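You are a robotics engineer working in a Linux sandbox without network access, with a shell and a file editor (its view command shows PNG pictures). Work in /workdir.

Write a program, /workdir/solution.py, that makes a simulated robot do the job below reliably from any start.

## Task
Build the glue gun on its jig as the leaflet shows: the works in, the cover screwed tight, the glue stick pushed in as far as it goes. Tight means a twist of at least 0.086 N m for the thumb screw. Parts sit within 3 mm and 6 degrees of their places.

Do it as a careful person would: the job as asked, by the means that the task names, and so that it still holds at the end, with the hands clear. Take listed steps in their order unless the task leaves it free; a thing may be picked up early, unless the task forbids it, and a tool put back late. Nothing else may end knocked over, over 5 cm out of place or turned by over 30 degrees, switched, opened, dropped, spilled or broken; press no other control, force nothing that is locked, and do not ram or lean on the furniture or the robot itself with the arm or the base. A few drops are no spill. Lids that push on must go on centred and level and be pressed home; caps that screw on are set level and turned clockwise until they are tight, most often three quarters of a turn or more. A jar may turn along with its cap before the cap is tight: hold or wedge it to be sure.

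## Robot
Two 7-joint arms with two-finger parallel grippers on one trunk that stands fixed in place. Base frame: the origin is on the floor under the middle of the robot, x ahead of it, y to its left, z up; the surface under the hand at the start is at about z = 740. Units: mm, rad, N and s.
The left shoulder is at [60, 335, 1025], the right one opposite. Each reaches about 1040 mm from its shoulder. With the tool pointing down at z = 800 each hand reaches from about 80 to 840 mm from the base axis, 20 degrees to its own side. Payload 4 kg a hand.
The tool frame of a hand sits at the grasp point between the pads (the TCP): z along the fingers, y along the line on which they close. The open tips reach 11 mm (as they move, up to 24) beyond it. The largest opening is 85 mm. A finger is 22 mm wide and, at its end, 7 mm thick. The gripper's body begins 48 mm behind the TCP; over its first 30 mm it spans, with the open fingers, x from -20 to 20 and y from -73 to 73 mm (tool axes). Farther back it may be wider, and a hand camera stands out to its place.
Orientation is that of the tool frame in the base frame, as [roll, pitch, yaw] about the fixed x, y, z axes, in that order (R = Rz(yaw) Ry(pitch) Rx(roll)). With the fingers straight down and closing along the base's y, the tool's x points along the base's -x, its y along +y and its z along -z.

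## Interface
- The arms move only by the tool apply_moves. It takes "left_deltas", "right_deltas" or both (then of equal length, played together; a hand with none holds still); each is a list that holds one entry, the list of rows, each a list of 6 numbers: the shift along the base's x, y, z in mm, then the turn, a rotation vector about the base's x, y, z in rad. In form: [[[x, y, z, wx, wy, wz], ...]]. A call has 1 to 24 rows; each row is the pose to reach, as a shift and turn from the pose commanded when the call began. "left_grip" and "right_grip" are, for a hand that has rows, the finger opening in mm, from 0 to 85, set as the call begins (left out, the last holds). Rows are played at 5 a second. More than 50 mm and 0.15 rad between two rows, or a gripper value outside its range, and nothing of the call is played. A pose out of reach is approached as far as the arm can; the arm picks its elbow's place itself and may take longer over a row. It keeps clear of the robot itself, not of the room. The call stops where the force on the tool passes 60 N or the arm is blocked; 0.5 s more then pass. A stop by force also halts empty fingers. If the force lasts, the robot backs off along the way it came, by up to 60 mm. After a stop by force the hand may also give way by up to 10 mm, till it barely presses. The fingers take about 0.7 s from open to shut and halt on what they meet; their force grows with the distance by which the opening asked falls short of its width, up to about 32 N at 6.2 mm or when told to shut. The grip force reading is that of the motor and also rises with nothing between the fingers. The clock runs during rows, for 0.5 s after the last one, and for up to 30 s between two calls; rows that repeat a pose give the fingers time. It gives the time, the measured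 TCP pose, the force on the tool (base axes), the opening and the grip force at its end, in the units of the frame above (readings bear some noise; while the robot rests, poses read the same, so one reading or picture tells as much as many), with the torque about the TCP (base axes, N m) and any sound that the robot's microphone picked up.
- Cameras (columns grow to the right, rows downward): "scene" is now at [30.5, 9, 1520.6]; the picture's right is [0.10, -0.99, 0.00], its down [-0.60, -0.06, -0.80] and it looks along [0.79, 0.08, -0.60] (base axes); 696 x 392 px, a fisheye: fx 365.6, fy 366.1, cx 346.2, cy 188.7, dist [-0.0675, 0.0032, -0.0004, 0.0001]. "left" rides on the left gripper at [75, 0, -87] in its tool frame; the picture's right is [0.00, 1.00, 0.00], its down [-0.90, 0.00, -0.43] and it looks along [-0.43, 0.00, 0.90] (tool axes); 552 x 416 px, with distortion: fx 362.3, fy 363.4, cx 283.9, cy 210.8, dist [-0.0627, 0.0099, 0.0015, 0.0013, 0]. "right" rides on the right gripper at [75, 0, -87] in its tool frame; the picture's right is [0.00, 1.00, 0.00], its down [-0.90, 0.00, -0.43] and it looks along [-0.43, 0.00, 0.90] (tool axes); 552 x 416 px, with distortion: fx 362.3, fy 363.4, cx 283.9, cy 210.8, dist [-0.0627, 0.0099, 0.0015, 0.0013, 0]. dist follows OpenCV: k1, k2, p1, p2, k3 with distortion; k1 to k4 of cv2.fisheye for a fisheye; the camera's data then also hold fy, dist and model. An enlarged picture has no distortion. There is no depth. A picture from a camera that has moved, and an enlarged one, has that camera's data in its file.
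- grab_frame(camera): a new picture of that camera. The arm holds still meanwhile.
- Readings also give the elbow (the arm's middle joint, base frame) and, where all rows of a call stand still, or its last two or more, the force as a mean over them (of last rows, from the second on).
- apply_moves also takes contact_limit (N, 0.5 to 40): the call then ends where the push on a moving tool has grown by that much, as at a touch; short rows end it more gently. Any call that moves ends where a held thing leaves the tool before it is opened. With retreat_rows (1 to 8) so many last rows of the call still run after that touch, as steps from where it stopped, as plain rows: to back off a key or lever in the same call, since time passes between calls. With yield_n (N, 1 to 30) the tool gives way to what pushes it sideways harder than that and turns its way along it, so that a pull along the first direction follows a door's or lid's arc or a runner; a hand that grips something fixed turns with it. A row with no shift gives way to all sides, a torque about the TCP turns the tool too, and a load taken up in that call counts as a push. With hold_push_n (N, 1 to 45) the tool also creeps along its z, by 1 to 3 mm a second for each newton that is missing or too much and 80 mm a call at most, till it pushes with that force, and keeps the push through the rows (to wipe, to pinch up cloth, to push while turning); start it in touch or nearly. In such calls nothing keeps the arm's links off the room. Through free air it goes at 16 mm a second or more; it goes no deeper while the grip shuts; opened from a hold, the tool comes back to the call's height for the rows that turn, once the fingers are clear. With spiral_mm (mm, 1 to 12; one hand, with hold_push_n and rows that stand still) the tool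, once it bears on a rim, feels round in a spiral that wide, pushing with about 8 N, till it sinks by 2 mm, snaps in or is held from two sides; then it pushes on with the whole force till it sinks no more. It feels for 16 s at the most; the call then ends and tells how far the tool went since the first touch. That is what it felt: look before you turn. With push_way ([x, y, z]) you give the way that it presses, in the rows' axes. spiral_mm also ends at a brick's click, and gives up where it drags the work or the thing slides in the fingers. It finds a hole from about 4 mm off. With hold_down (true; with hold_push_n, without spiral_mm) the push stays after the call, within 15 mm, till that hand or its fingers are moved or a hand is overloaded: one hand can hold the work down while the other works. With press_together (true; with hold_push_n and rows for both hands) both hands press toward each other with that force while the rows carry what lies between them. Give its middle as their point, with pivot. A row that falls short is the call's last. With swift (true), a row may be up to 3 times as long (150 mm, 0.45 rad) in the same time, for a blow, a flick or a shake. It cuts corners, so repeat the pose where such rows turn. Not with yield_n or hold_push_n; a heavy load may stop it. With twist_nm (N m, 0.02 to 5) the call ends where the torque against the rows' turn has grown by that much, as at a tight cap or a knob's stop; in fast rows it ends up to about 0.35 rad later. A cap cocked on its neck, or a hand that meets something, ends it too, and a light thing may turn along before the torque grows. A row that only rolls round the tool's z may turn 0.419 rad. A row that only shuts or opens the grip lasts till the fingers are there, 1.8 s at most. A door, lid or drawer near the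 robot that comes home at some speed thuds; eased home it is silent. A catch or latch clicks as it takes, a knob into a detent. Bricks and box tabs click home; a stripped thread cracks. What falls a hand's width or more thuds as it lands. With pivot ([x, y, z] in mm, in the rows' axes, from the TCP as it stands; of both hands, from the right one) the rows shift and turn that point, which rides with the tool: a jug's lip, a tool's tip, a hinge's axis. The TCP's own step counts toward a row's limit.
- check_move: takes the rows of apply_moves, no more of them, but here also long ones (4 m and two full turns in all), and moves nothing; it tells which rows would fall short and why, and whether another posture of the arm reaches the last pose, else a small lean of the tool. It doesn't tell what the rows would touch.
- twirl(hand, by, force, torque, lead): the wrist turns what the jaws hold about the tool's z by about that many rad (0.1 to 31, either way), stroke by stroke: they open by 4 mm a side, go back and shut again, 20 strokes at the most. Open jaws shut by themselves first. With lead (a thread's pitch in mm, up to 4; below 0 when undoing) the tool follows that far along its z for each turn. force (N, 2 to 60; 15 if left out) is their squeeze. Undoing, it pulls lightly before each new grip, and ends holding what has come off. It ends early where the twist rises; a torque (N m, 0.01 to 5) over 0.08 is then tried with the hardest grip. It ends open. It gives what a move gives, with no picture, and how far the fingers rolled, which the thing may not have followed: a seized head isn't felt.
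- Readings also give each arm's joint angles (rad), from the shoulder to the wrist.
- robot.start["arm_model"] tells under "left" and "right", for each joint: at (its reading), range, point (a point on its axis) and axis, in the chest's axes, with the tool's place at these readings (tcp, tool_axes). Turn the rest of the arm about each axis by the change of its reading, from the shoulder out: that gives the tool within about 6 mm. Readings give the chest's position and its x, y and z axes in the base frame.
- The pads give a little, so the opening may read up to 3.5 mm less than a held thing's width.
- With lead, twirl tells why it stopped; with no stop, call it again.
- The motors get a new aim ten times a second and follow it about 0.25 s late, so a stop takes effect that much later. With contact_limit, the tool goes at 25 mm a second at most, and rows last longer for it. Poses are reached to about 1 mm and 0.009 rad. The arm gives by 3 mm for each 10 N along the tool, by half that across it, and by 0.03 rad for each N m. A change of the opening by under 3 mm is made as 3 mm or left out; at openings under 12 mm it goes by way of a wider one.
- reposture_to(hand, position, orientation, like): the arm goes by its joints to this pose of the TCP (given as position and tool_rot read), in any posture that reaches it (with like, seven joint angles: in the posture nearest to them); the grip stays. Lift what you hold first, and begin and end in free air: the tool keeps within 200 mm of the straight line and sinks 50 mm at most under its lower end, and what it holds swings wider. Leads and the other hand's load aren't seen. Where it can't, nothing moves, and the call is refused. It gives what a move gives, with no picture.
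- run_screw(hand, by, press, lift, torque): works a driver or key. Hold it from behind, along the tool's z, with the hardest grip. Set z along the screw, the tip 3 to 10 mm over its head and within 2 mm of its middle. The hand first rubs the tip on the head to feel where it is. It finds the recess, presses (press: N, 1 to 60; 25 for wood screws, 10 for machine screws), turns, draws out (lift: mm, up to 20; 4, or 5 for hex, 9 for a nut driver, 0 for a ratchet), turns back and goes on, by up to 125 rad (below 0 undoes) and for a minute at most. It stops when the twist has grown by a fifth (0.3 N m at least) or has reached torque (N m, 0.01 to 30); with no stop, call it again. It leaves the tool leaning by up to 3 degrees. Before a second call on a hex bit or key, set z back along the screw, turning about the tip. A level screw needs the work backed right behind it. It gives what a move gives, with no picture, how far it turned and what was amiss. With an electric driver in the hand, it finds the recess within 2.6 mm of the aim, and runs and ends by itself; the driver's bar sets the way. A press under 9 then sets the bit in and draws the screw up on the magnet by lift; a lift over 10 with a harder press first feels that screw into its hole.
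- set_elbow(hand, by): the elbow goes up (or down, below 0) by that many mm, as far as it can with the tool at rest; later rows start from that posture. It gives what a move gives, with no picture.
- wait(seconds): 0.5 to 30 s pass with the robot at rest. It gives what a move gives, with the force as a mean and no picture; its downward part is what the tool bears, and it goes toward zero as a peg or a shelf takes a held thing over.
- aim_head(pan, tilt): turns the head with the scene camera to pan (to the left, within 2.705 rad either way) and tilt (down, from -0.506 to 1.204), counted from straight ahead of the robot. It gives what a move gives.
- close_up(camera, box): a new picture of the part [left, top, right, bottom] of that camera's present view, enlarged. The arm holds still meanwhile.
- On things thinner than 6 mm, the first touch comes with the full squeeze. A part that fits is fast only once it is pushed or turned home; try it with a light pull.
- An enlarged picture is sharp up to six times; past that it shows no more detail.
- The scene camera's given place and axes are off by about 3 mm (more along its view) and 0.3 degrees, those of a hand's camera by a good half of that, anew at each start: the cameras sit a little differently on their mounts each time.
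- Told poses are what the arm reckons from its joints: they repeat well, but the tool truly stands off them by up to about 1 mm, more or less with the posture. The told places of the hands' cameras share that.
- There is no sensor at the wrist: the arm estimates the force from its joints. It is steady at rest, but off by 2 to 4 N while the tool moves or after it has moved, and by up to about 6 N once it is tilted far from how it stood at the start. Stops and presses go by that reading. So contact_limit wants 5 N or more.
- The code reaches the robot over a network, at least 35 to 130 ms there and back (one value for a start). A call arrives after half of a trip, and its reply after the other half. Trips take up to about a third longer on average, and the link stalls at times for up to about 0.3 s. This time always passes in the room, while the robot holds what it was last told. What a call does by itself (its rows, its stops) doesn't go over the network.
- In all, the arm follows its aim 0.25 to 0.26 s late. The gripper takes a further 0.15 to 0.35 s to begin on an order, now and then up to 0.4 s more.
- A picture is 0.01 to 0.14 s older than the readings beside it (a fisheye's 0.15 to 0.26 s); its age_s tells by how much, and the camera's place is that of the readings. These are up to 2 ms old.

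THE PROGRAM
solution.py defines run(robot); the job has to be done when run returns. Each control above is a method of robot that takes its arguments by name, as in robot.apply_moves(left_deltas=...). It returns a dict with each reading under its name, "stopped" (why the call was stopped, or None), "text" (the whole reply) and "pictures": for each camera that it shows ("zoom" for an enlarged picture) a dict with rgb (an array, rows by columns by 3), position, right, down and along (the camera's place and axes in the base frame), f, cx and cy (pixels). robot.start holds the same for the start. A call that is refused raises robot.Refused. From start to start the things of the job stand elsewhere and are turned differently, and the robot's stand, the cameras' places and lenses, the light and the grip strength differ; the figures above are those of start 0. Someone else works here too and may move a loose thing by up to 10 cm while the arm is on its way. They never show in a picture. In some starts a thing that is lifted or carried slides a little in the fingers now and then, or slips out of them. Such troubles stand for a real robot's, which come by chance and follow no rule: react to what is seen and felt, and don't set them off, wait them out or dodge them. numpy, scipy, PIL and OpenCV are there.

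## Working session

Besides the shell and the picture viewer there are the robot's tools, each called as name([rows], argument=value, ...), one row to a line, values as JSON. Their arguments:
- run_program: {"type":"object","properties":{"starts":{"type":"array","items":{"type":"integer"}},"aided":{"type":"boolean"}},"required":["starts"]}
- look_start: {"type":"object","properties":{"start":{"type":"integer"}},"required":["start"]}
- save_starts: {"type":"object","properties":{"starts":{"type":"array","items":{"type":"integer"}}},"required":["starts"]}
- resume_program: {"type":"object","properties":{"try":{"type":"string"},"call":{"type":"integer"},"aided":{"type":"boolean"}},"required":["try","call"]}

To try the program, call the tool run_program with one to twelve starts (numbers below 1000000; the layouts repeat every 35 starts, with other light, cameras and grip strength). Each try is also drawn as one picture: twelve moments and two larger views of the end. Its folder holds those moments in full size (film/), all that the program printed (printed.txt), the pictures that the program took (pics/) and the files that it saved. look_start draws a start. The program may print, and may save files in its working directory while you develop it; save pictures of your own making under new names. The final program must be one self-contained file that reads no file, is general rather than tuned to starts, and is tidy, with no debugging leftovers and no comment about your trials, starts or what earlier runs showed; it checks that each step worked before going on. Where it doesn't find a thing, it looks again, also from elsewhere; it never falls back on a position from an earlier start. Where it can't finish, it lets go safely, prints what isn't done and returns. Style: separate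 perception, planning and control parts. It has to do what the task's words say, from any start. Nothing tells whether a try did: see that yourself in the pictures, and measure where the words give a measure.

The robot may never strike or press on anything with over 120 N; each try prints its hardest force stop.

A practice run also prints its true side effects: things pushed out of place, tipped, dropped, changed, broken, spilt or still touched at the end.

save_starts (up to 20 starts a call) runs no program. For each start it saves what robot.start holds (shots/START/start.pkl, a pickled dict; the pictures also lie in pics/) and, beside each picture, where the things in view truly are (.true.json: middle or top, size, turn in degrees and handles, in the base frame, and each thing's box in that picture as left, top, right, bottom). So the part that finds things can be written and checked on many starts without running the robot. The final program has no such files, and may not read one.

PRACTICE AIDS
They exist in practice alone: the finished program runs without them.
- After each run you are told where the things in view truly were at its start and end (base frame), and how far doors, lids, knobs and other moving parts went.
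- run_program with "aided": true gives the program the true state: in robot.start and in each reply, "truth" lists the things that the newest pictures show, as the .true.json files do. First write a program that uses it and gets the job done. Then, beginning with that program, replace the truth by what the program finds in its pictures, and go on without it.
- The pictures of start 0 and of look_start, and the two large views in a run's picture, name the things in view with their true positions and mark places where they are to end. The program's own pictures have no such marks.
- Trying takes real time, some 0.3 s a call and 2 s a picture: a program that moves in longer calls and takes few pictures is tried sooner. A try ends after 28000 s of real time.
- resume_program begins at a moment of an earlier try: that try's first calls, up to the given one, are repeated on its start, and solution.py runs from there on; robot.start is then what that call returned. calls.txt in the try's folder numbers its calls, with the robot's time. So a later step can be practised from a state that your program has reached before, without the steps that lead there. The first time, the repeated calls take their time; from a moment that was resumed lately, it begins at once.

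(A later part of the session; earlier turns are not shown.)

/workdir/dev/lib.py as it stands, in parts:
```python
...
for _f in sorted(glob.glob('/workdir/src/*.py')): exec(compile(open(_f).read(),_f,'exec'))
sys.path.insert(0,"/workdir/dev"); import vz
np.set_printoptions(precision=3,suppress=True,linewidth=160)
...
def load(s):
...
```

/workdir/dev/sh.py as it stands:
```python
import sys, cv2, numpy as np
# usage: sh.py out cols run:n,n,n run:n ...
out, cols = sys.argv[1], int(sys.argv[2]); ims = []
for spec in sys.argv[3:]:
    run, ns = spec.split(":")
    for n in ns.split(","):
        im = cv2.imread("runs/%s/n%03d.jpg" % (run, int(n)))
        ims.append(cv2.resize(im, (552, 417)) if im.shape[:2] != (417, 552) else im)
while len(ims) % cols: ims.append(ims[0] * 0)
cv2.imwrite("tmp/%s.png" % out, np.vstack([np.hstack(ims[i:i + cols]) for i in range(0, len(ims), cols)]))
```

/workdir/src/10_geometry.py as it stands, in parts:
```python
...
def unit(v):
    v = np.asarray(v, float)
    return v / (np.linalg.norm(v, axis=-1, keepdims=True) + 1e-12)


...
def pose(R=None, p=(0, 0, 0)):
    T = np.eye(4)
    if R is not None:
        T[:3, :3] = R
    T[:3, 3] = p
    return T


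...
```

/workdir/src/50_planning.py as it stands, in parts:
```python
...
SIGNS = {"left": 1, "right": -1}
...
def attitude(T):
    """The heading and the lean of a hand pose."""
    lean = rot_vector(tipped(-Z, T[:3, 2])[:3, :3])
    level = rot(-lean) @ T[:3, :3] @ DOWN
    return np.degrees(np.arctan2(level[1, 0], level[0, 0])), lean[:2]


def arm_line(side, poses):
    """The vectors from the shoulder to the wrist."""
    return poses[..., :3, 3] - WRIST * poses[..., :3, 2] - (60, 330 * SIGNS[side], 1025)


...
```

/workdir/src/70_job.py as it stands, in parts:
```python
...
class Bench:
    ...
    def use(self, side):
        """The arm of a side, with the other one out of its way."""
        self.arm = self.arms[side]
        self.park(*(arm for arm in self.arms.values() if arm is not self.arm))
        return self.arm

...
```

View /workdir/tmp/a.png

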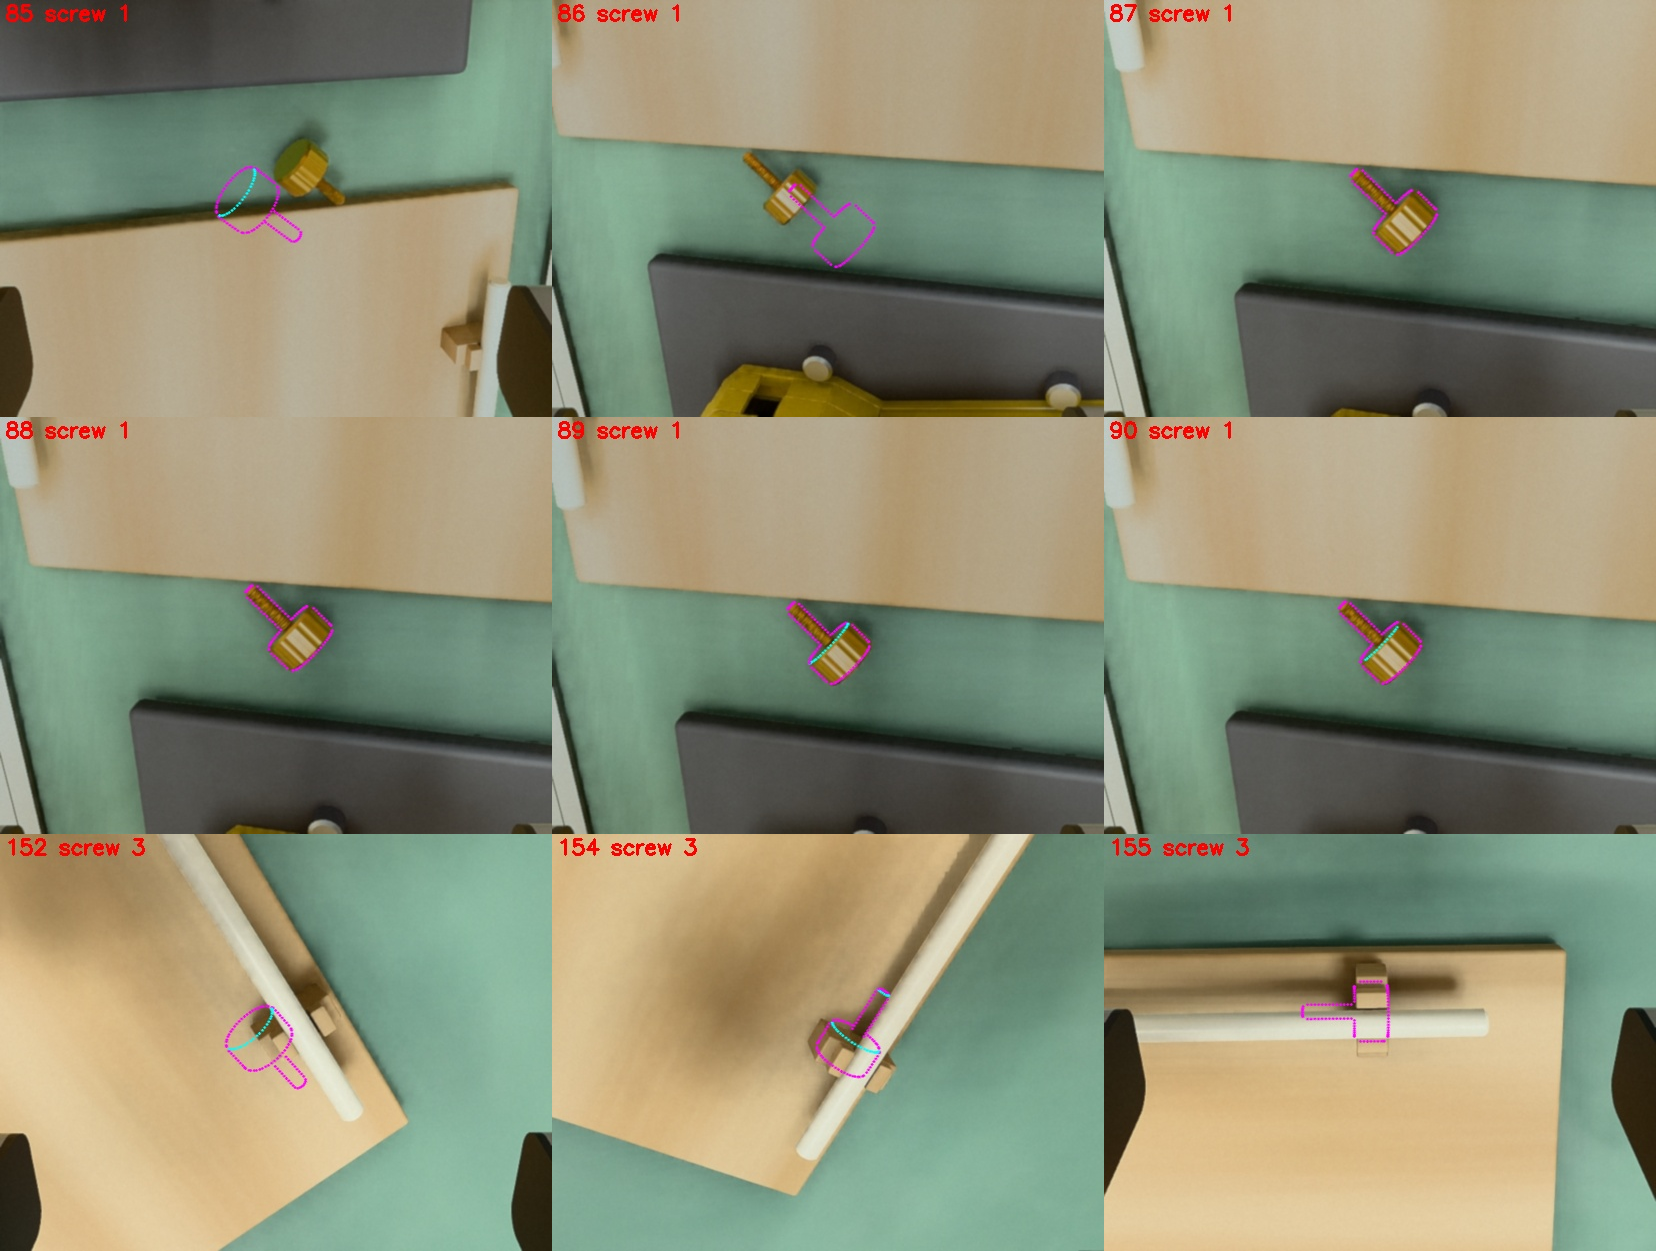

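```bash
cd /workdir; awk '/== the glue stick/,0' runs/038_start4/log.txt | cut -c1-170 | grep -v "anchor" | head -90
```

```text
1679 c833 == the glue stick
1690 c838   measure stick ok (0.67 0.95 False) at [ 755.4 -274.8  762.9] moved [-3.2 -0.9 -0.6] up (0.00 -0.00 1.00) (n145 n146)
1690 c838  plan stick (right 7 final 1.95 15 0) 0.8s
1701 c843  pick ((0.82 120.49) (0.62 0.03)) width 6.80 
1701 c843  feed
1709 c846   held ((0.78 69.21) (0.79 71.73)) [-0.1 -0.4  0.  -0.   0.  -0.2] n147
1712 c848     at [228.5  -0.2  35.5] F [-2.4  1.8  0.3] 
1716 c849     at [167.6  -0.1  34.8] F [-1.1  2.7 -0.1] stop
1719 c851     at [167.7  -0.4  72.9] F [-2.   0.1 -0.9] 
1725 c855   measure stick ok (0.81 1.14 False) at [ 688.9 -126.5  764.2] moved [-0.3  0.4 -2.5] up (-0.06 0.00 1.00) (n148 n149)
1725 c855   error stick ([23.3 -0.2 -2.7] [ 0.   3.6 -0.2]) 
1725 c855  push
1739 c858     at [92.2  0.8 38.8] F [-0.8  0.1  0.4] stop
1741 c859     at [89.7  1.  39.4] F [-1.4  0.6  0.7] 
1742 c860     at [87.3  1.5 39.6] F [-1.9 -1.1  3. ] 
1743 c861     at [86.9  1.6 39.6] F [-1.9 -1.3  3. ] 
1744 c862     at [93.5  1.4 38.7] F [-2.   0.9  1.2] 
1746 c863     at [93.8  0.5 75.9] F [-0.4  0.9 -1.4] 
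1752 c868   measure stick ok (0.73 1.12 False) at [690.9 -62.7 766.6] moved [ 1.3 -2.9 -0.3] up (-0.07 0.00 1.00) (n150 n151)
1752 c868   error stick ([-39.1   1.3  -0.3] [ 0.   3.8 -1.1]) 
1752 c868  push
1762 c870     at [93.9  0.3 38.8] F [-1.1  0.8  2.2] stop
1763 c871     at [89.9  1.5 39.2] F [-1.4 -1.8  2.1] 
1764 c872     at [86.   0.9 39.6] F [-0.6 -1.9  3.3] 
1765 c873     at [85.5  1.  39.7] F [-0.7 -2.2  3. ] 
1767 c874     at [92.5  0.6 39.1] F [-1.7 -0.2  1.2] 
1769 c875     at [91.9  0.7 75.8] F [-1.4  0.9 -1.5] 
1775 c880   measure stick ok (0.73 0.95 False) at [691.2 -66.9 766.6] moved [ 1.3 -7.5 -0.3] up (0.08 -0.00 1.00) (n152 n153)
1775 c880   error stick ([-34.5   1.2  -0.3] [ 0.   4.7 -1.1]) 
1775 c880  push
1784 c882     at [91.5  1.3 38.8] F [-2.8 -3.1  6.4] 
1786 c883     at [87.7  1.5 39.2] F [-2.9 -2.7  6.6] 
1787 c884     at [85.5  1.9 39.6] F [-2.3 -3.4  6.8] 
1788 c885     at [85.4  1.9 39.6] F [-2.3 -3.3  6.6] 
1790 c886     at [87.1  1.3 39.2] F [-1.2  4.3  5.6] 
1792 c887     at [91.6 -0.2 72.2] F [-1.4  1.2 -0.5] 
1797 c891   measure stick ok (0.74 0.93 False) at [690.9 -69.1 766.2] moved [ 1.1 -9.6 -0.7] up (0.08 -0.00 1.00) (n154 n155)
1797 c891   error stick ([-32.4   1.1  -0.7] [ 0.   4.6 -0.1]) 
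1797 c891  push
1806 c893     at [92.1  1.8 38.7] F [-1.3 -3.   5.8] 
1808 c894     at [88.1  1.8 39.2] F [-1.6 -5.5  6.3] 
1809 c895     at [85.1  1.9 39.5] F [-1.6 -5.2  7.5] 
1810 c896     at [85.1  1.9 39.5] F [-1.7 -5.2  7.6] 
1812 c897     at [87.2  1.1 39.3] F [-1.6  3.4  5.1] 
1813 c898     at [91.4  0.  71.9] F [-1.4  1.6  0.3] 
1819 c902   measure stick ok (0.73 1.17 False) at [690.7 -61.5 766.5] moved [ 0.7 -2.1 -0.4] up (-0.06 -0.00 1.00) (n156 n157)
1819 c902   error stick ([-39.9   0.7  -0.4] [ 0.   3.4 -0.2]) 
1819 c902 TROUBLE the stick does not go home
1819 c902 == end
```

```bash
cd /workdir; awk '/== the carriage/,0' runs/038_start15/log.txt | cut -c1-190 | grep -v "anchor" | head -50;
```

```text
 149 c94 == the carriage
 161 c99   measure carriage ok (0.66 0.74 False) at [722.2  59.9 748.5] moved [ 0.3 -0.3  0.5] up (1.00 0.00 -0.00) (n15 n16)
 161 c99  plan carriage (right 22 stage 28.81 25 24) 1.2s
 175 c105  pick ((0.86 70.96) (0.51 0.31)) width 22.00 
 179 c107   held ((0.71 30.32) (0.71 30.32)) [-0.  -0.1 -0.   0.4  0.  -0.2] n17
 182 c109   lower 0.74 xy [-0.2  0.3 -0.1  0.1 -0.1] F [-0.1  0.5  2.9]
 192 c115   measure carriage ok (0.73 0.76 False) at [389.9   0.3 748.6] moved [ 0.2  0.  -0.2] up (-1.00 -0.00 -0.00) (n18 n19)
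 192 c115  plan carriage (right 22 stage 16.07 40 50) 0.8s
 206 c121  pick ((0.81 64.91) (0.26 0.21)) width 22.00 
 213 c123    ! apply_moves stopped in row 5 (right hand): the held thing left the tool; the commanded pose is now the measured one ()
 213 c123   TRAVEL SHORT right [ 0.5 -0.7 40.5 -0.7  0.5 -0.8] goal [405.7 -15.7 798.4] [534.6 130.2  61.   22. ] roll 103.02
 213 c123  LAY DOWN 0.00
 224 c129   measure carriage NOTFOUND (0.14 0.00 True) at [390.5  -0.7 750.2] moved [0. 0. 0.] up (-0.00 -0.01 -1.00) (n20 n21)
 229 c144 find_parts ((carriage 14 [ 745. -261.  758.]) (pilot light 46 [575. 214. 761.]) (switch 78 [523. 229. 762.]) (trigger 57 [512. 128. 756.]) (charging module 71 [677. 259. 750.]) (ce
 249 c148   measure carriage NOTFOUND (0.40 0.36 True) at [ 744.6 -261.3  758. ] moved [0. 0. 0.] up (0.00 0.00 1.00) (n22 n23)
 254 c163 find_parts ((carriage 14 [ 738. -276.  768.]) (pilot light 46 [575. 214. 761.]) (switch 78 [523. 229. 762.]) (trigger 57 [512. 128. 756.]) (charging module 71 [677. 259. 750.]) (ce
 273 c167   measure carriage NOTFOUND (0.32 0.51 True) at [ 737.7 -275.7  768. ] moved [0. 0. 0.] up (1.00 0.00 -0.00) (n24 n25)
 278 c183 find_parts ((carriage 12 [ 739. -367.  768.]) (pilot light 46 [575. 214. 761.]) (switch 78 [523. 229. 762.]) (trigger 56 [512. 128. 756.]) (charging module 71 [677. 259. 750.]) (ce
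 296 c187   measure carriage NOTFOUND (0.39 0.31 True) at [ 739.  -366.8  768. ] moved [0. 0. 0.] up (1.00 0.00 0.00) (n26 n27)
 302 c202 find_parts ((carriage 13 [ 741. -295.  762.]) (pilot light 46 [575. 214. 761.]) (switch 77 [523. 229. 762.]) (trigger 57 [512. 128. 756.]) (charging module 71 [677. 259. 750.]) (ce
 321 c206   measure carriage NOTFOUND (0.38 0.41 True) at [ 740.7 -295.2  762. ] moved [0. 0. 0.] up (0.00 0.00 1.00) (n28 n29)
 327 c222 find_parts ((carriage 8 [ 746. -309.  756.]) (pilot light 46 [575. 214. 761.]) (switch 78 [523. 229. 762.]) (trigger 57 [512. 128. 756.]) (charging module 71 [677. 259. 750.]) (cel
 345 c226   measure carriage NOTFOUND (0.34 0.48 True) at [ 746.3 -309.3  756. ] moved [0. 0. 0.] up (1.00 0.00 -0.00) (n30 n31)
 345 c226 TROUBLE the carriage is nowhere to be seen
 345 c226 == end
```

```bash
cd /workdir; python dev/sh.py a 3 038_start4:148,149,150,151,156,157; tail -30 runs/038_start4/printed.txt | cut -c1-300; awk '/== the glue stick/,0' runs/038_start14/log.txt | cut -c1-170 | grep -v "anchor" | head -70
```

```text
", line 2237, in trouble_with
    action()
    ~~~~~~^^
  File "solution.py", line 2389, in g
    log("==", name); step(); b = s.bench
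                     ~~~~^^
  File "solution.py", line 2218, in fit_stick
    raise Stuck("the stick does not go home")
<run_path>.Stuck: the stick does not go home

t 1819 calls 902 real 3338 cpu 132 MB 313
1754 c884 == the glue stick
1764 c889   measure stick ok (0.64 0.90 False) at [ 799.  -225.3  763.2] moved [-0.1  0.2 -0.3] up (0.00 -0.00 1.00) (n137 n138)
1764 c889  plan stick (right 7 final 4.08 17 10) 0.6s
1773 c894  pick ((0.81 105.42) (0.58 0.13)) width 6.80 
1773 c894  feed
1775 c896   held ((0.87 90.49) (0.87 92.36)) [ 0.6  0.2  0.2  0.   0.2 -0. ] n139
1778 c898     at [232.5  -0.2  34.2] F [-1.5 -0.8  0.6] 
1785 c900     at [131.1   0.1  33.6] F [-1.8 -6.4  0.3] 
1788 c902     at [127.2   0.   71.4] F [-2.4 -1.   0.2] 
1794 c906   measure stick ok (0.71 1.10 False) at [741.8 -39.2 765.1] moved [ 0.2 -0.8 -1.2] up (0.00 0.00 1.00) (n140 n141)
1794 c906   error stick ([-12.8   0.4  -1.8] [ 0.   0.  -0.9]) 
1794 c906  push
1802 c908     at [145.1  -0.4  31.7] F [-2.1 -0.8  0.2] stop
1804 c909     at [143.9   0.7  32.4] F [-1.5 -3.5 -0.2] 
1805 c910     at [143.7   0.2  31.9] F [-1.2 -5.  -1.9] 
1806 c911     at [151.1   0.2  33.1] F [-2.3 -0.9  0.7] 
1808 c912     at [151.1  -0.1  70.1] F [-3.1 -2.   0.1] 
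1814 c916   measure stick ok (0.70 0.87 False) at [741.1 -31.  765.5] moved [ -0.1 -21.6  -1.4] up (0.00 0.00 1.00) (n142 n143)
1814 c916   error stick ([-20.4  -0.3  -1.4] [ 0.   0.  -0.5]) 
1814 c916  push
1824 c918     at [121.8   0.8  33.1] F [-2.  -3.4 -0.4] stop
1825 c919     at [121.5   1.2  32.7] F [-1.9 -9.5  1.1] 
1827 c920     at [126.8   0.5  32.4] F [-4.  -0.4 -0.1] 
1829 c921     at [126.9   0.5  69.9] F [-2.3 -0.9 -0.3] 
1835 c925   measure stick ok (0.77 1.04 False) at [740.5  -8.2 766.2] moved [-0.6  1.2 -0.7] up (-0.00 -0.00 1.00) (n144 n145)
1835 c925   error stick ([-43.2  -0.6  -0.7] [ 0.   0.  -0.2]) 
1835 c925  push
1843 c927     at [121.8   0.5  32.3] F [-2.2 -3.   0.7] stop
1845 c928     at [121.4   1.2  32.2] F [ -1.5 -10.7   2.2] 
1847 c929     at [127.    0.1  32.5] F [-1.7 -1.2  0.6] 
1848 c930     at [126.8   0.4  69.8] F [-2.1  0.1 -0.2] 
1856 c934   measure stick ok (0.79 1.03 False) at [740.4  -8.2 766.2] moved [-0.8  1.4 -0.7] up (0.00 0.00 1.00) (n146 n147)
1856 c934   error stick ([-43.4  -0.8  -0.7] [ 0.   0.  -0.4]) 
1856 c934 == the last check of the trigger
1863 c938   measure trigger ok (0.50 1.09 True) at [687.6  25.2 764.9] moved [-0.7  3.2  0.4] up (-0.01 0.05 1.00) (n148 n149)
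1863 c938   error trigger ([-1.3 -0.3  0.2] [ 2.9  0.7 -6.1]) 
1863 c938  plan lever (right 15 final 2.06 2 2) 0.2s
1863 c938  swing
1879 c942     at [ -4.3 -75.5  40.8] F [-0.9 -1.6  0.2] stop
1882 c943     at [ -3.6 -75.6  77.1] F [-1.9 -0.4 -0.8] 
1887 c947   measure trigger NOTFOUND (0.17 0.87 True) at [688.   21.5 765.9] moved [0. 0. 0.] up (-0.00 0.00 1.00) (n150 n151)
1906 c956 find_parts ((trigger 85 [621.  -8. 773.]))  ()
1913 c960   measure trigger ok (0.37 0.64 True) at [621.6  -4.6 758.1] moved [  0.5   3.7 -15. ] up (0.93 0.11 -0.34) (n152 n153)
1925 c961 == end
```

View /workdir/tmp/a.png

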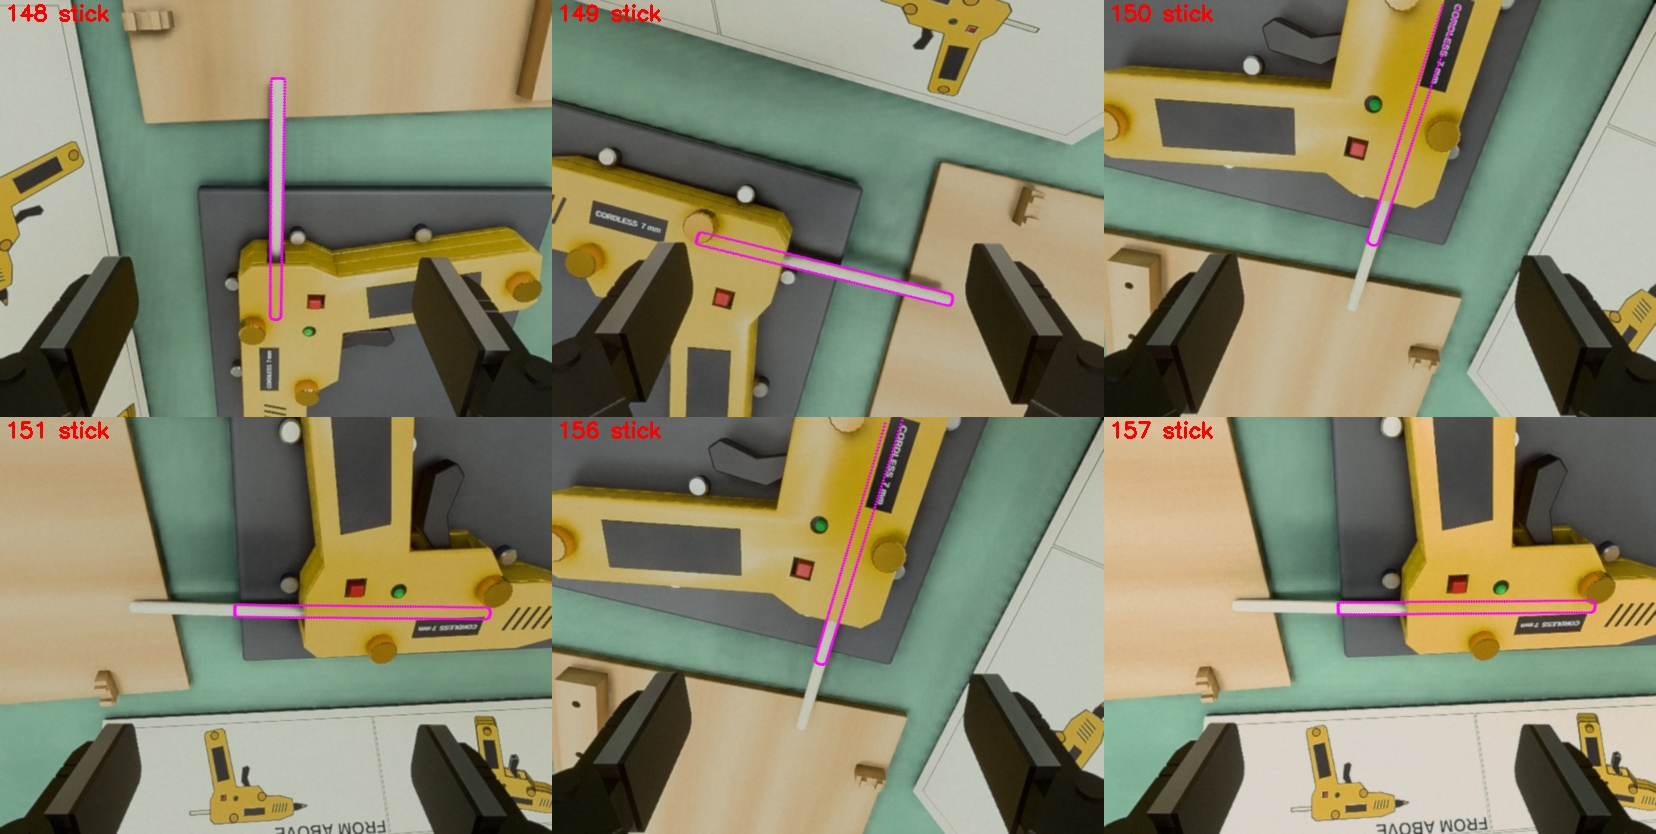

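```bash
cd /workdir; python dev/sh.py a 3 038_start14:148,149,150,151,152,153; grep -h -A1 "measure trigger" runs/038_start{0,2,4,6,8,14,19}/log.txt | grep -v "^--" | cut -c1-150 | grep -E "error|NOTF"; grep -c "" runs/038_start14/calls.txt; sed -n 941,944p runs/038_start14/calls.txt | cut -c1-400
```

```text
 342 c185   error trigger ([ 0.4  0.  -0.3] [ 2.9  0.9 -0.4]) 
 603 c328   error trigger ([ 0.   0.  -0.1] [ 2.9  0.9 -0.5]) 
 301 c177   error trigger ([ 0.1  0.1 -0. ] [2.9 0.9 0.8]) 
 454 c261   error trigger ([ 0.1  0.  -0. ] [2.9 0.9 0.9]) 
 434 c230   error trigger ([ 0.1  0.2 -0.1] [2.8 0.9 2.3]) 
 619 c327   error trigger ([ 0.1  0.  -0.1] [2.8 0.9 2.3]) 
 293 c175   error trigger ([-0.1  0.1 -0.1] [ 2.9  0.8 -2.3]) 
 465 c269   error trigger ([-0.3  0.1 -0.3] [ 2.9  0.8 -2.4]) 
 474 c263   error trigger ([ 0.1  0.1 -0.1] [ 2.9  0.9 -0.2]) 
 626 c348   error trigger ([ 0.1  0.1 -0.1] [ 2.9  0.9 -0.1]) 
 559 c295   error trigger ([-0.   0.  -0.3] [ 2.9  0.8 -0.8]) 
 728 c387   error trigger ([-0.1  0.  -0.2] [ 2.9  0.8 -0.8]) 
1863 c938   error trigger ([-1.3 -0.3  0.2] [ 2.9  0.7 -6.1]) 
1887 c947   measure trigger NOTFOUND (0.17 0.87 True) at [688.   21.5 765.9] moved [0. 0. 0.] up (-0.00 0.00 1.00) (n150 n151)
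 670 c352   error trigger ([ 0.3  0.1 -0.3] [2.8 0.9 3. ]) 
 888 c464   error trigger ([ 0.2  0.3 -0.4] [2.8 0.9 2.9]) 
 952 c500   error trigger ([ 0.3  0.  -0.4] [2.8 0.9 3. ]) 
961
941 1877.1 s close_up
942 1879.6 s apply_moves
943 1882.1 s apply_moves
944 1883.7 s apply_moves
```

View /workdir/tmp/a.png

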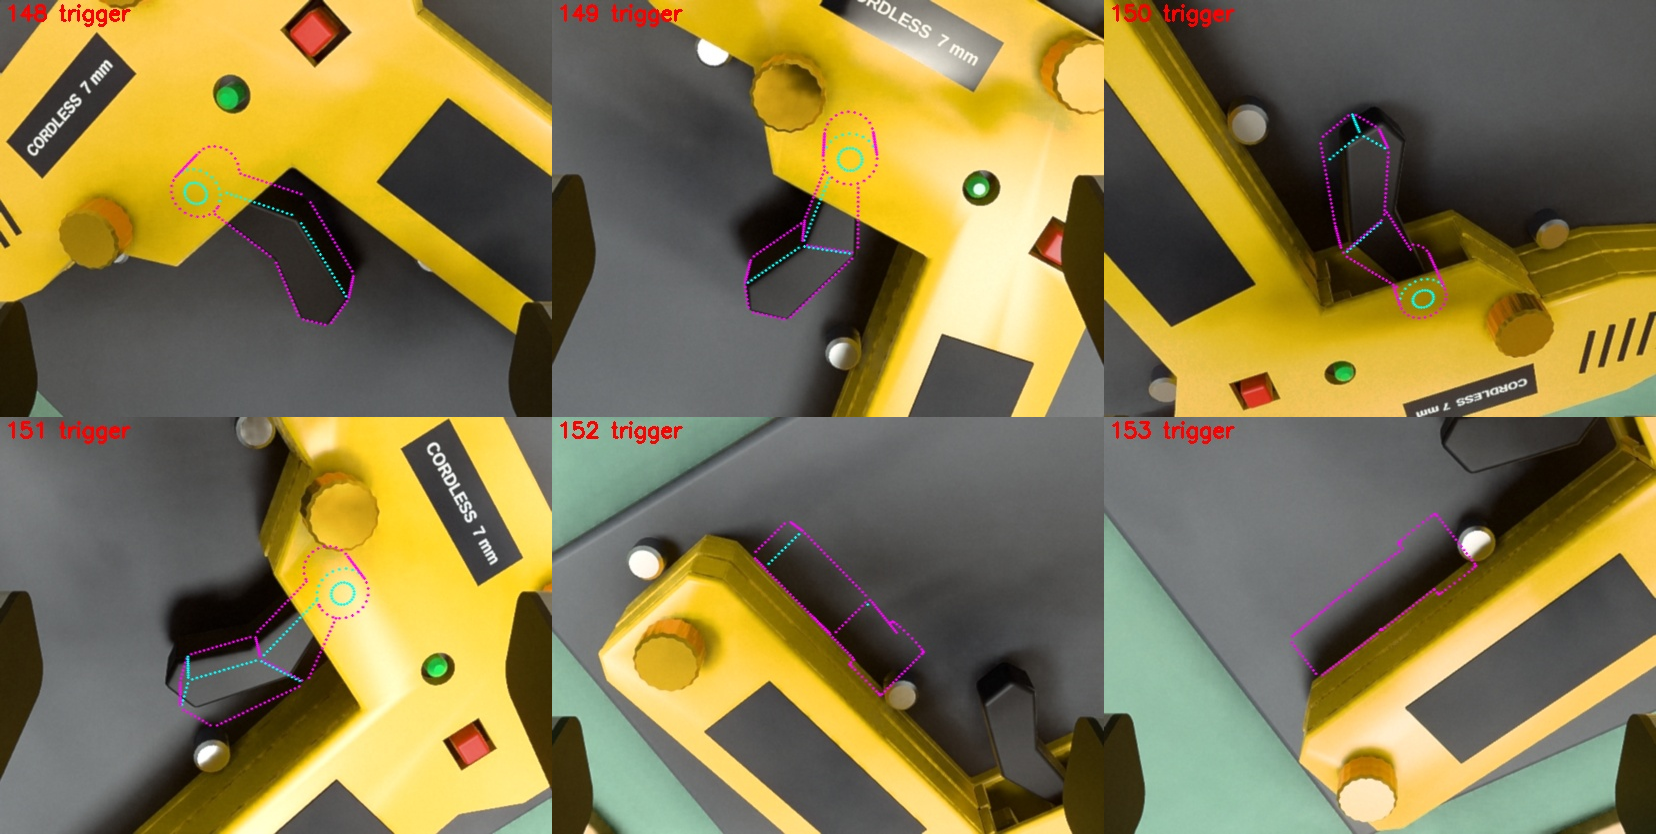

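```bash
cd /workdir; for s in 0 2 4 6 8 14 15 19; do echo "-- $s picks $(grep -c ' pick ' runs/038_start$s/log.txt)"; grep -B1 -E "PICK FAILED|left the tool|LAY DOWN|SHORT|STROKE" runs/038_start$s/log.txt | grep -v "^--" | cut -c1-140 | head -24; done
```

```text
-- 0 picks 17
 370 c195  pick ((0.70 37.03) (0.28 0.28)) width 20.10 
 374 c196    ! apply_moves stopped in row 13 (left hand): the held thing left the tool; the commanded pose is now the measured one ()
 374 c196   TRAVEL SHORT left [ 48.5 100.1  50.6 -25.7  10.1   5.6] goal [414.8 -15.2 798.9] [531.1 -28.1  78.8  61.8] roll -84.22
 374 c196  LAY DOWN 0.00
 736 c393   anchor cover (0.66 220.47) [ 0.6 -0.9  0.3] rise 0.65 
 736 c393  LAY DOWN 15.60
 740 c395    ! apply_moves stopped in row 1 (right hand): the held thing left the tool; the commanded pose is now the measured one ()
1341 c673  plan screw (right 9 stage 34.28 15 0) 3.7s
1350 c675  PICK FAILED ((0.23 -5.99) (0.42 1.82)) width 15.60 16.00
1357 c679  plan screw (right 16 final 15.93 54 54) 3.9s
1369 c682  PICK FAILED ((0.21 -5.50) (0.14 0.55)) width 22.80 16.00
1454 c759  plan screw (right 16 final 2.77 0 0) 0.6s
1469 c766  PICK FAILED ((0.39 6.15) (1.33 0.42)) width 22.80 0.00
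1477 c771  plan screw (right 16 final 21.59 44 44) 3.9s
1492 c777  PICK FAILED ((0.32 1.93) (0.75 1.60)) width 22.80 0.00
1519 c800  plan screw (right 9 stage 35.31 15 0) 3.8s
1528 c802  PICK FAILED ((0.29 -1.23) (0.53 2.74)) width 16.30 0.00
1623 c846  plan screw (right 16 stage 45.96 19 20) 4.2s
1637 c849  PICK FAILED ((0.22 -7.77) (0.65 0.14)) width 23.10 0.00
-- 2 picks 10
-- 4 picks 26
 193 c106   held ((0.38 4.57) (0.84 39.47)) [ 3.2 -0.3  2.5 -0.  -7.6 -0. ] n15
 193 c106  LAY DOWN 22.00
 709 c370   anchor cover (0.74 148.09) [ 0.4 -0.2 -0. ] rise 0.62 
 712 c372    ! apply_moves stopped in row 8 (right hand): the held thing left the tool; the commanded pose is now the measured one ()
 712 c372   lower 4.23 xy [-0.2  0.4 -0.4 -0.1  0. ] F [-0.9  1.6  0.5]
 712 c372  LAY DOWN 0.00
 923 c468   anchor cover (0.69 249.65) [ 0.5 -0.7  0.1] rise 0.48 
 923 c468  LAY DOWN 15.20
 995 c499  plan screw (left 16 final 2.74 5 4) 0.6s
1008 c505  PICK FAILED ((0.55 16.01) (0.35 0.11)) width 22.80 17.60
-- 6 picks 12
-- 8 picks 25
  62 c49  pick ((0.83 53.82) (0.38 0.26)) width 18.10 
  70 c51    ! apply_moves stopped in row 12 (left hand): the held thing left the tool; the commanded pose is now the measured one ()
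  70 c51   TRAVEL SHORT left [-10.5  37.2  26.   10.5  -1.3 -22.8] goal [722.5  49.4 821.4] [562.4 -93.8  39.5  78.1] roll 125.08
  70 c51  LAY DOWN 0.00
 743 c407   anchor cover (0.65 223.28) [-0.  -0.1  0.1] rise 0.94 
 743 c407  LAY DOWN 15.20
 849 c459  plan screw (right 16 final 3.62 14 15) 0.4s
 859 c464    ! apply_moves stopped in row 5 (right hand): the held thing left the tool; the commanded pose is now the measured one ()
 862 c466  PICK FAILED ((0.68 23.93) (0.66 0.25)) width 22.80 16.00
1084 c578  plan screw (right 16 final 3.62 15 15) 0.4s
1094 c583    ! apply_moves stopped in row 5 (right hand): the held thing left the tool; the commanded pose is now the measured one ()
1097 c585  PICK FAILED ((0.66 22.84) (0.19 0.83)) width 22.80 16.00
-- 14 picks 20
 129 c78   lower 4.46 xy [-0.  -0.5 -0.1 -0.2  0.1] F [-3.2  0.5  6.2]
 130 c79  LAY DOWN 18.00
 842 c447  plan screw (left 16 final 22.39 54 35) 3.6s
 857 c451  PICK FAILED ((0.14 -14.32) (0.13 0.02)) width 22.80 65.20
-- 15 picks 5
 206 c121  pick ((0.81 64.91) (0.26 0.21)) width 22.00 
 213 c123    ! apply_moves stopped in row 5 (right hand): the held thing left the tool; the commanded pose is now the measured one ()
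 213 c123   TRAVEL SHORT right [ 0.5 -0.7 40.5 -0.7  0.5 -0.8] goal [405.7 -15.7 798.4] [534.6 130.2  61.   22. ] roll 103.02
 213 c123  LAY DOWN 0.00
-- 19 picks 23
  61 c45  pick ((0.88 69.52) (0.71 0.36)) width 18.10 
  63 c46    ! apply_moves stopped in row 7 (left hand): the held thing left the tool; the commanded pose is now the measured one ()
  63 c46   TRAVEL SHORT left [172.4 174.7  54.2  73.4  85.8 112.4] goal [445.5  15.5 799.6] [ 582.7 -130.8   71.3   23.4] roll 20.80
  63 c46  LAY DOWN 0.00
 112 c77  pick ((0.80 59.73) (0.53 0.29)) width 18.10 
 116 c78    ! apply_moves stopped in row 20 (left hand): the held thing left the tool; the commanded pose is now the measured one (heard: th
 116 c78   TRAVEL SHORT left [135.2  98.7  64.9 -28.4 -39.1  63.3] goal [415.5 -14.5 799.2] [530.7 -28.1  78.8  61.9] roll 14.21
 116 c78  LAY DOWN 0.00
 537 c293  plan trigger (right 56.60 stage 30.62 55 35) 2.3s
 554 c300  PICK FAILED ((0.69 92.72) (0.25 0.39)) width 64.00 55.10
1040 c543  pick ((0.72 36.44) (0.27 0.90)) width 15.90 
1043 c544    ! apply_moves stopped in row 13 (right hand): the held thing left the tool; the commanded pose is now the measured one ()
1043 c544   TRAVEL SHORT right [ 0.1  0.7  0.9 -0.3 -0.1  0. ] goal [432.8  -2.8 799.6] [ 503.1 -114.    49.3   33.3] roll -59.01
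1043 c544  LAY DOWN 0.00
```

```bash
cd /workdir; cat > tmp/e1.py <<'E'
import sys; sys.path.insert(0,'/workdir/dev')
from lib import *
import matplotlib; matplotlib.use('Agg'); import matplotlib.pyplot as plt
fig,ax=plt.subplots(4,2,figsize=(16,11))
for k,s in enumerate((0,2,4,6,8,14,15,19)):
    rows=[l.split() for l in open('runs/038_start%d/trace.txt'%s)]
    for side,c in (('left','r'),('right','b')):
        A=np.array([[float(r[0])]+[float(x) for x in r[2:]] for r in rows if r[1]==side])
        T=np.array([pose(Rotation.from_euler('xyz',a[4:7]).as_matrix(),a[1:4]) for a in A])
        L=arm_line(side,T); ahead=unit(L); up=unit(Z-ahead*ahead[:,2:]); out=SIGNS[side]*np.cross(up,ahead)
        e=A[:,7:10]-(60,330*SIGNS[side],1025)
        sw=np.degrees(np.arctan2((e*out).sum(1),(e*up).sum(1)))
        ax[k%4,k//4].plot(A[:,0],sw,c+'.',ms=3); ax[k%4,k//4].set_title(str(s))
        i=np.argmax(A[:,8]*SIGNS[side]); wr=L+(60,330*SIGNS[side],1025)
        print(s,side,'max elbow',A[i,7:10],'call',A[i,0],'tcp',A[i,1:4],'swivel',sw[i].round(),'wrist',wr[i].round(),'max wrist y',(wr[:,1]*SIGNS[side]).max().round(),'min elbow z',A[:,9].min())
plt.tight_layout(); plt.savefig('tmp/a.png',dpi=80)
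E
OMP_NUM_THREADS=1 python tmp/e1.py
```

```text
Traceback (most recent call last):
  File "/workdir/tmp/e1.py", line 3, in <module>
    import matplotlib; matplotlib.use('Agg'); import matplotlib.pyplot as plt
    ^^^^^^^^^^^^^^^^^
ModuleNotFoundError: No module named 'matplotlib'
```

```bash
cd /workdir; cat > tmp/e1.py <<'E'
import sys; sys.path.insert(0,'/workdir/dev')
from lib import *
np.set_printoptions(precision=0)
for k,s in enumerate((0,2,4,6,8,14,15,19)):
    rows=[l.split() for l in open('runs/038_start%d/trace.txt'%s)]
    for side,c in (('left','r'),('right','b')):
        A=np.array([[float(r[0])]+[float(x) for x in r[2:]] for r in rows if r[1]==side])
        T=np.array([pose(Rotation.from_euler('xyz',a[4:7]).as_matrix(),a[1:4]) for a in A])
        L=arm_line(side,T); ahead=unit(L); up=unit(Z-ahead*ahead[:,2:]); out=SIGNS[side]*np.cross(up,ahead)
        e=A[:,7:10]-(60,330*SIGNS[side],1025)
        sw=np.degrees(np.arctan2((e*out).sum(1),(e*up).sum(1)))
        i=np.argmax(A[:,8]*SIGNS[side]); wr=L+(60,330*SIGNS[side],1025)
        print(s,side,'sw',np.percentile(sw,[0,5,50,95,100]),'max elbow',A[i,7:10],'c',int(A[i,0]),'tcp',A[i,1:4],'sw',sw[i].round(),'wr',wr[i],'max wr y',(wr[:,1]*SIGNS[side]).max().round(),'min ez',A[:,9].min())
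E
OMP_NUM_THREADS=1 python tmp/e1.py; ls shots | tr '\n' ' '; ls shots/3 shots/3/pics
```

```text
0 left sw [-91. -68. -18.  13.  49.] max elbow [ 267.  675. 1148.] c 147 tcp [604. 339. 766.] sw 49.0 wr [476. 556. 945.] max wr y 556.0 min ez 1068.0
0 right sw [-3.  3. 46. 80. 82.] max elbow [ 294. -663. 1133.] c 805 tcp [ 661. -584.  839.] sw 80.0 wr [ 588. -553. 1138.] max wr y 622.0 min ez 1009.8
2 left sw [-35. -30.  -3.  17.  18.] max elbow [ 331.  360. 1345.] c 180 tcp [640. 288. 842.] sw 11.0 wr [ 561.  295. 1141.] max wr y 431.0 min ez 1165.1
2 right sw [-11. -11.   1.   7.  11.] max elbow [  87. -363. 1443.] c 2 tcp [ 380. -431. 1039.] sw 5.0 wr [ 380. -430. 1349.] max wr y 430.0 min ez 1246.9
4 left sw [-52. -52.  14.  61.  66.] max elbow [ 237.  705. 1094.] c 237 tcp [536. 332. 766.] sw 66.0 wr [487. 563. 966.] max wr y 565.0 min ez 1075.1
4 right sw [-49. -39.  12.  47.  51.] max elbow [ 375. -442. 1280.] c 629 tcp [ 544. -209.  816.] sw 44.0 wr [ 516. -209. 1125.] max wr y 432.0 min ez 1071.2
6 left sw [-5.  0. 20. 48. 56.] max elbow [ 105.  585. 1356.] c 288 tcp [ 380.  430. 1040.] sw 56.0 wr [ 378.  430. 1349.] max wr y 430.0 min ez 1143.8
6 right sw [-28. -27.   1.   9.  12.] max elbow [  88. -365. 1443.] c 9 tcp [ 380. -430. 1040.] sw 5.0 wr [ 380. -431. 1349.] max wr y 432.0 min ez 1189.0
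8 left sw [-36.  -5.  22.  61.  83.] max elbow [ 219.  715. 1084.] c 47 tcp [624. 377. 766.] sw 65.0 wr [459. 570. 944.] max wr y 571.0 min ez 999.0
8 right sw [-27. -24. -14.  22.  36.] max elbow [ 451. -372. 1174.] c 100 tcp [447. -18. 801.] sw 36.0 wr [ 625. -198.  978.] max wr y 432.0 min ez 1122.0
14 left sw [-57. -55.   3.  49.  64.] max elbow [ 276.  685. 1090.] c 43 tcp [682. 347. 778.] sw 64.0 wr [522. 544. 955.] max wr y 544.0 min ez 1088.0
14 right sw [-37. -24.  -3.   8.  24.] max elbow [  88. -355. 1444.] c 2 tcp [ 379. -430. 1040.] sw 3.0 wr [ 379. -431. 1349.] max wr y 431.0 min ez 1153.1
15 left sw [-12. -12.   5.  29.  31.] max elbow [  86.  364. 1443.] c 79 tcp [ 380.  430. 1040.] sw 5.0 wr [ 379.  431. 1349.] max wr y 431.0 min ez 1160.2
15 right sw [-8.  1. 22. 50. 53.] max elbow [  77. -479. 1418.] c 207 tcp [ 380. -430. 1040.] sw 30.0 wr [ 380. -428. 1349.] max wr y 431.0 min ez 1170.1
19 left sw [-37. -36.   2.  36.  46.] max elbow [ 444.  390. 1187.] c 116 tcp [446.  15. 807.] sw 46.0 wr [ 599.  170. 1026.] max wr y 432.0 min ez 1096.9
19 right sw [-52. -38.  -3.  42.  48.] max elbow [ 425. -465. 1186.] c 366 tcp [ 623. -206.  792.] sw 21.0 wr [ 668. -439.  990.] max wr y 439.0 min ez 1117.0
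0 1 10 11 12 13 14 15 16 17 18 19 2 20 21 22 3 4 5 6 7 8 9 shots/3:
pics
start.pkl

shots/3/pics:
000_left.json
000_left.png
000_left.true.json
000_right.json
000_right.png
000_right.true.json
000_scene.json
000_scene.png
000_scene.true.json
```

```bash
cd /workdir; cat > tmp/e2.py <<'E'
import sys; sys.path.insert(0,'/workdir/dev')
from lib import *
np.set_printoptions(precision=0)
for s in (0,2,4,6,8,14,15,19):
    tr=json.load(open('shots/%d/pics/000_scene.true.json'%s))
    if s==0: print(str(tr)[:600])
for s,lo,hi in ((6,270,300),(8,40,62),(4,222,250)):
    rows=[l.split() for l in open('runs/038_start%d/trace.txt'%s)]; side='left'
    A=np.array([[float(r[0])]+[float(x) for x in r[2:]] for r in rows if r[1]==side])
    T=np.array([pose(Rotation.from_euler('xyz',a[4:7]).as_matrix(),a[1:4]) for a in A])
    L=arm_line(side,T); ahead=unit(L); up=unit(Z-ahead*ahead[:,2:]); out=SIGNS[side]*np.cross(up,ahead)
    e=A[:,7:10]-(60,330*SIGNS[side],1025)
    sw=np.degrees(np.arctan2((e*out).sum(1),(e*up).sum(1)))
    for i in np.flatnonzero((A[:,0]>=lo)&(A[:,0]<=hi)):
        if i and abs(sw[i]-sw[i-1])<1 : continue
        h,l=attitude(T[i]); print(s,int(A[i,0]),A[i,1:4],'head',round(h),'lean',np.degrees(l),'sw',sw[i].round(),'el',A[i,7:10],'q',np.degrees(A[i,10:]))
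E
OMP_NUM_THREADS=1 python tmp/e2.py
```

```text
{'time_s': 0.0, 'things': [{'name': 'heater', 'centre': [777.0, 152.0, 758.0], 'size': [69.0, 20.0, 20.0], 'yaw': 60.0, 'tilt': 0, 'foot_top_z': [748.0, 768.0], 'box': [312, 232, 332, 247]}, {'name': 'red stick sleeve', 'centre': [744.0, 289.0, 758.0], 'size': [18.0, 18.0, 20.0], 'yaw': 174.0, 'tilt': 0, 'foot_top_z': [748.0, 768.0]}, {'name': 'white feed carriage', 'centre': [750.0, 231.0, 758.0], 'size': [16.0, 22.0, 20.0], 'yaw': 49.0, 'tilt': 0, 'foot_top_z': [748.0, 768.0]}, {'name': 'black stick guide', 'centre': [696.0, 171.0, 758.0], 'size': [22.0, 18.0, 20.0], 'yaw': 14.0, 'tilt': 0, 
6 270 [614.   4. 838.] head 60 lean [-0.  0.] sw 40.0 el [ 422.  242. 1221.] q [ 15.  63. -44.  54.  39.  76.  70.]
6 272 [628.   8. 839.] head 150 lean [-0.  0.] sw 27.0 el [ 407.  216. 1234.] q [ 19.  61. -28.  51.  25.  74. -12.]
6 274 [675.  18. 837.] head 150 lean [-0.  0.] sw 28.0 el [ 426.  204. 1191.] q [ 20.  67. -28.  35.  25.  81.  -5.]
6 276 [648.  21. 835.] head 75 lean [ -7. -13.] sw 34.0 el [ 403.  284. 1264.] q [  9.  56. -40.  72.  44.  52.  50.]
6 278 [665.  42. 881.] head 75 lean [ 0. -0.] sw 40.0 el [ 425.  246. 1217.] q [ 14.  63. -41.  41.  37.  84.  65.]
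6 280 [646.  87. 893.] head 0 lean [ -6. -14.] sw 45.0 el [ 394.  363. 1279.] q [ -4.  54. -56.  76.  53.  60. 123.]
6 282 [ 644. -157.  883.] head 0 lean [-10. -11.] sw 51.0 el [ 408.  155. 1185.] q [ 28.  68. -52.  35.  51.  74. 124.]
6 284 [ 660. -142.  872.] head 160 lean [-10. -12.] sw 34.0 el [ 396.  148. 1202.] q [ 30.  66. -34.  36.  33.  69. -29.]
6 285 [ 667. -136.  868.] head -135 lean [-10. -11.] sw 26.0 el [ 389.  140. 1205.] q [ 31.  65. -25.  35.  24.  68. -91.]
6 287 [ 404.  383. 1026.] head 78 lean [-1. -1.] sw 48.0 el [ 131.  551. 1376.] q [-69.  34. -93. 102.  34.  80.  71.]
6 288 [ 380.  430. 1040.] head 65 lean [ 0. -0.] sw 56.0 el [ 105.  585. 1356.] q [ -77.   39. -101.  101.   38.   88.   86.]
8 41 [635. 353. 821.] head 60 lean [-0. -0.] sw 43.0 el [ 378.  491. 1248.] q [-26.  59. -50.  74.  45.  67.  92.]
8 43 [649. 376. 834.] head 135 lean [-1. 15.] sw 33.0 el [ 427.  433. 1204.] q [-15.  65. -33.  45.  28.  91.  37.]
8 45 [624. 378. 801.] head 130 lean [-42. -36.] sw 64.0 el [ 213.  712. 1113.] q [-67.  79. -65. 101.  24.  19.  69.]
8 50 [680. 191. 864.] head -99 lean [-18. -36.] sw 19.0 el [ 332.  394. 1340.] q [-12.  42. -27. 105. -58.  -3. -25.]
8 51 [712.  87. 847.] head -26 lean [ -5. -35.] sw -33.0 el [ 280.   79. 1281.] q [  50.   52.   45.   91.  -67.   23. -125.]
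8 53 [711.  84. 885.] head -26 lean [ -5. -35.] sw -36.0 el [ 262.   76. 1293.] q [  53.   50.   50.   89.  -62.   28. -131.]
8 54 [719.  91. 875.] head -179 lean [ -5. -25.] sw -10.0 el [ 326.  181. 1315.] q [ 30.  46.  16.  76. -13.  34. -14.]
8 55 [726.  97. 864.] head 29 lean [ -5. -15.] sw 21.0 el [ 397.  281. 1273.] q [  9.  54. -23.  61.  24.  53. 118.]
8 56 [727.  98. 863.] head 15 lean [ -5. -14.] sw 24.0 el [ 403.  288. 1264.] q [  8.  56. -27.  58.  27.  56. 131.]
8 58 [725.  55. 837.] head 105 lean [ -5. -14.] sw 8.0 el [ 392.  215. 1257.] q [20. 57. -7. 56.  8. 52. 48.]
8 60 [ 380.  429. 1040.] head 65 lean [-0. -0.] sw 3.0 el [  89.  354. 1444.] q [-30.   5. -14. 102.   1.  72. 131.]
4 224 [657. -25. 789.] head 18 lean [-0. -0.] sw 51.0 el [ 445.  206. 1140.] q [ 19.  75. -51.  36.  49.  81. 116.]
4 227 [629. -31. 838.] head 15 lean [-0. -0.] sw 49.0 el [ 432.  213. 1182.] q [ 19.  69. -51.  42.  47.  83. 115.]
4 229 [641. -38. 839.] head 105 lean [-0. -0.] sw 40.0 el [ 423.  187. 1182.] q [ 22.  69. -41.  36.  38.  83.  30.]
4 231 [549. 324. 830.] head 135 lean [ 1. 15.] sw 32.0 el [ 379.  442. 1276.] q [-18.  54. -38.  76.  29.  76.  22.]
4 233 [554. 324. 829.] head 45 lean [-0.  0.] sw 47.0 el [ 345.  518. 1271.] q [-32.  55. -60.  92.  51.  64.  94.]
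4 235 [536. 331. 802.] head 102 lean [-49. -10.] sw 66.0 el [ 231.  703. 1118.] q [-64.  78. -68.  97.  24.  45.  83.]
4 240 [415. -16. 799.] head 45 lean [ 28. -28.] sw 15.0 el [ 252.   50. 1273.] q [ 57.  54. -16.  88.  53.  71.  34.]
4 246 [430. -10. 822.] head 90 lean [-0.  0.] sw 19.0 el [ 320.  205. 1331.] q [ 27.  44. -26.  92.  23.  50.  29.]
4 248 [440.  -0. 821.] head 180 lean [0. 0.] sw 3.0 el [ 274.  159. 1344.] q [ 40.  41.  -2.  92.   2.  47. -42.]
4 250 [430.   0. 813.] head -134 lean [-0. -0.] sw -5.0 el [ 248.  130. 1344.] q [ 48.  41.  10.  95.  -9.  45. -80.]
```

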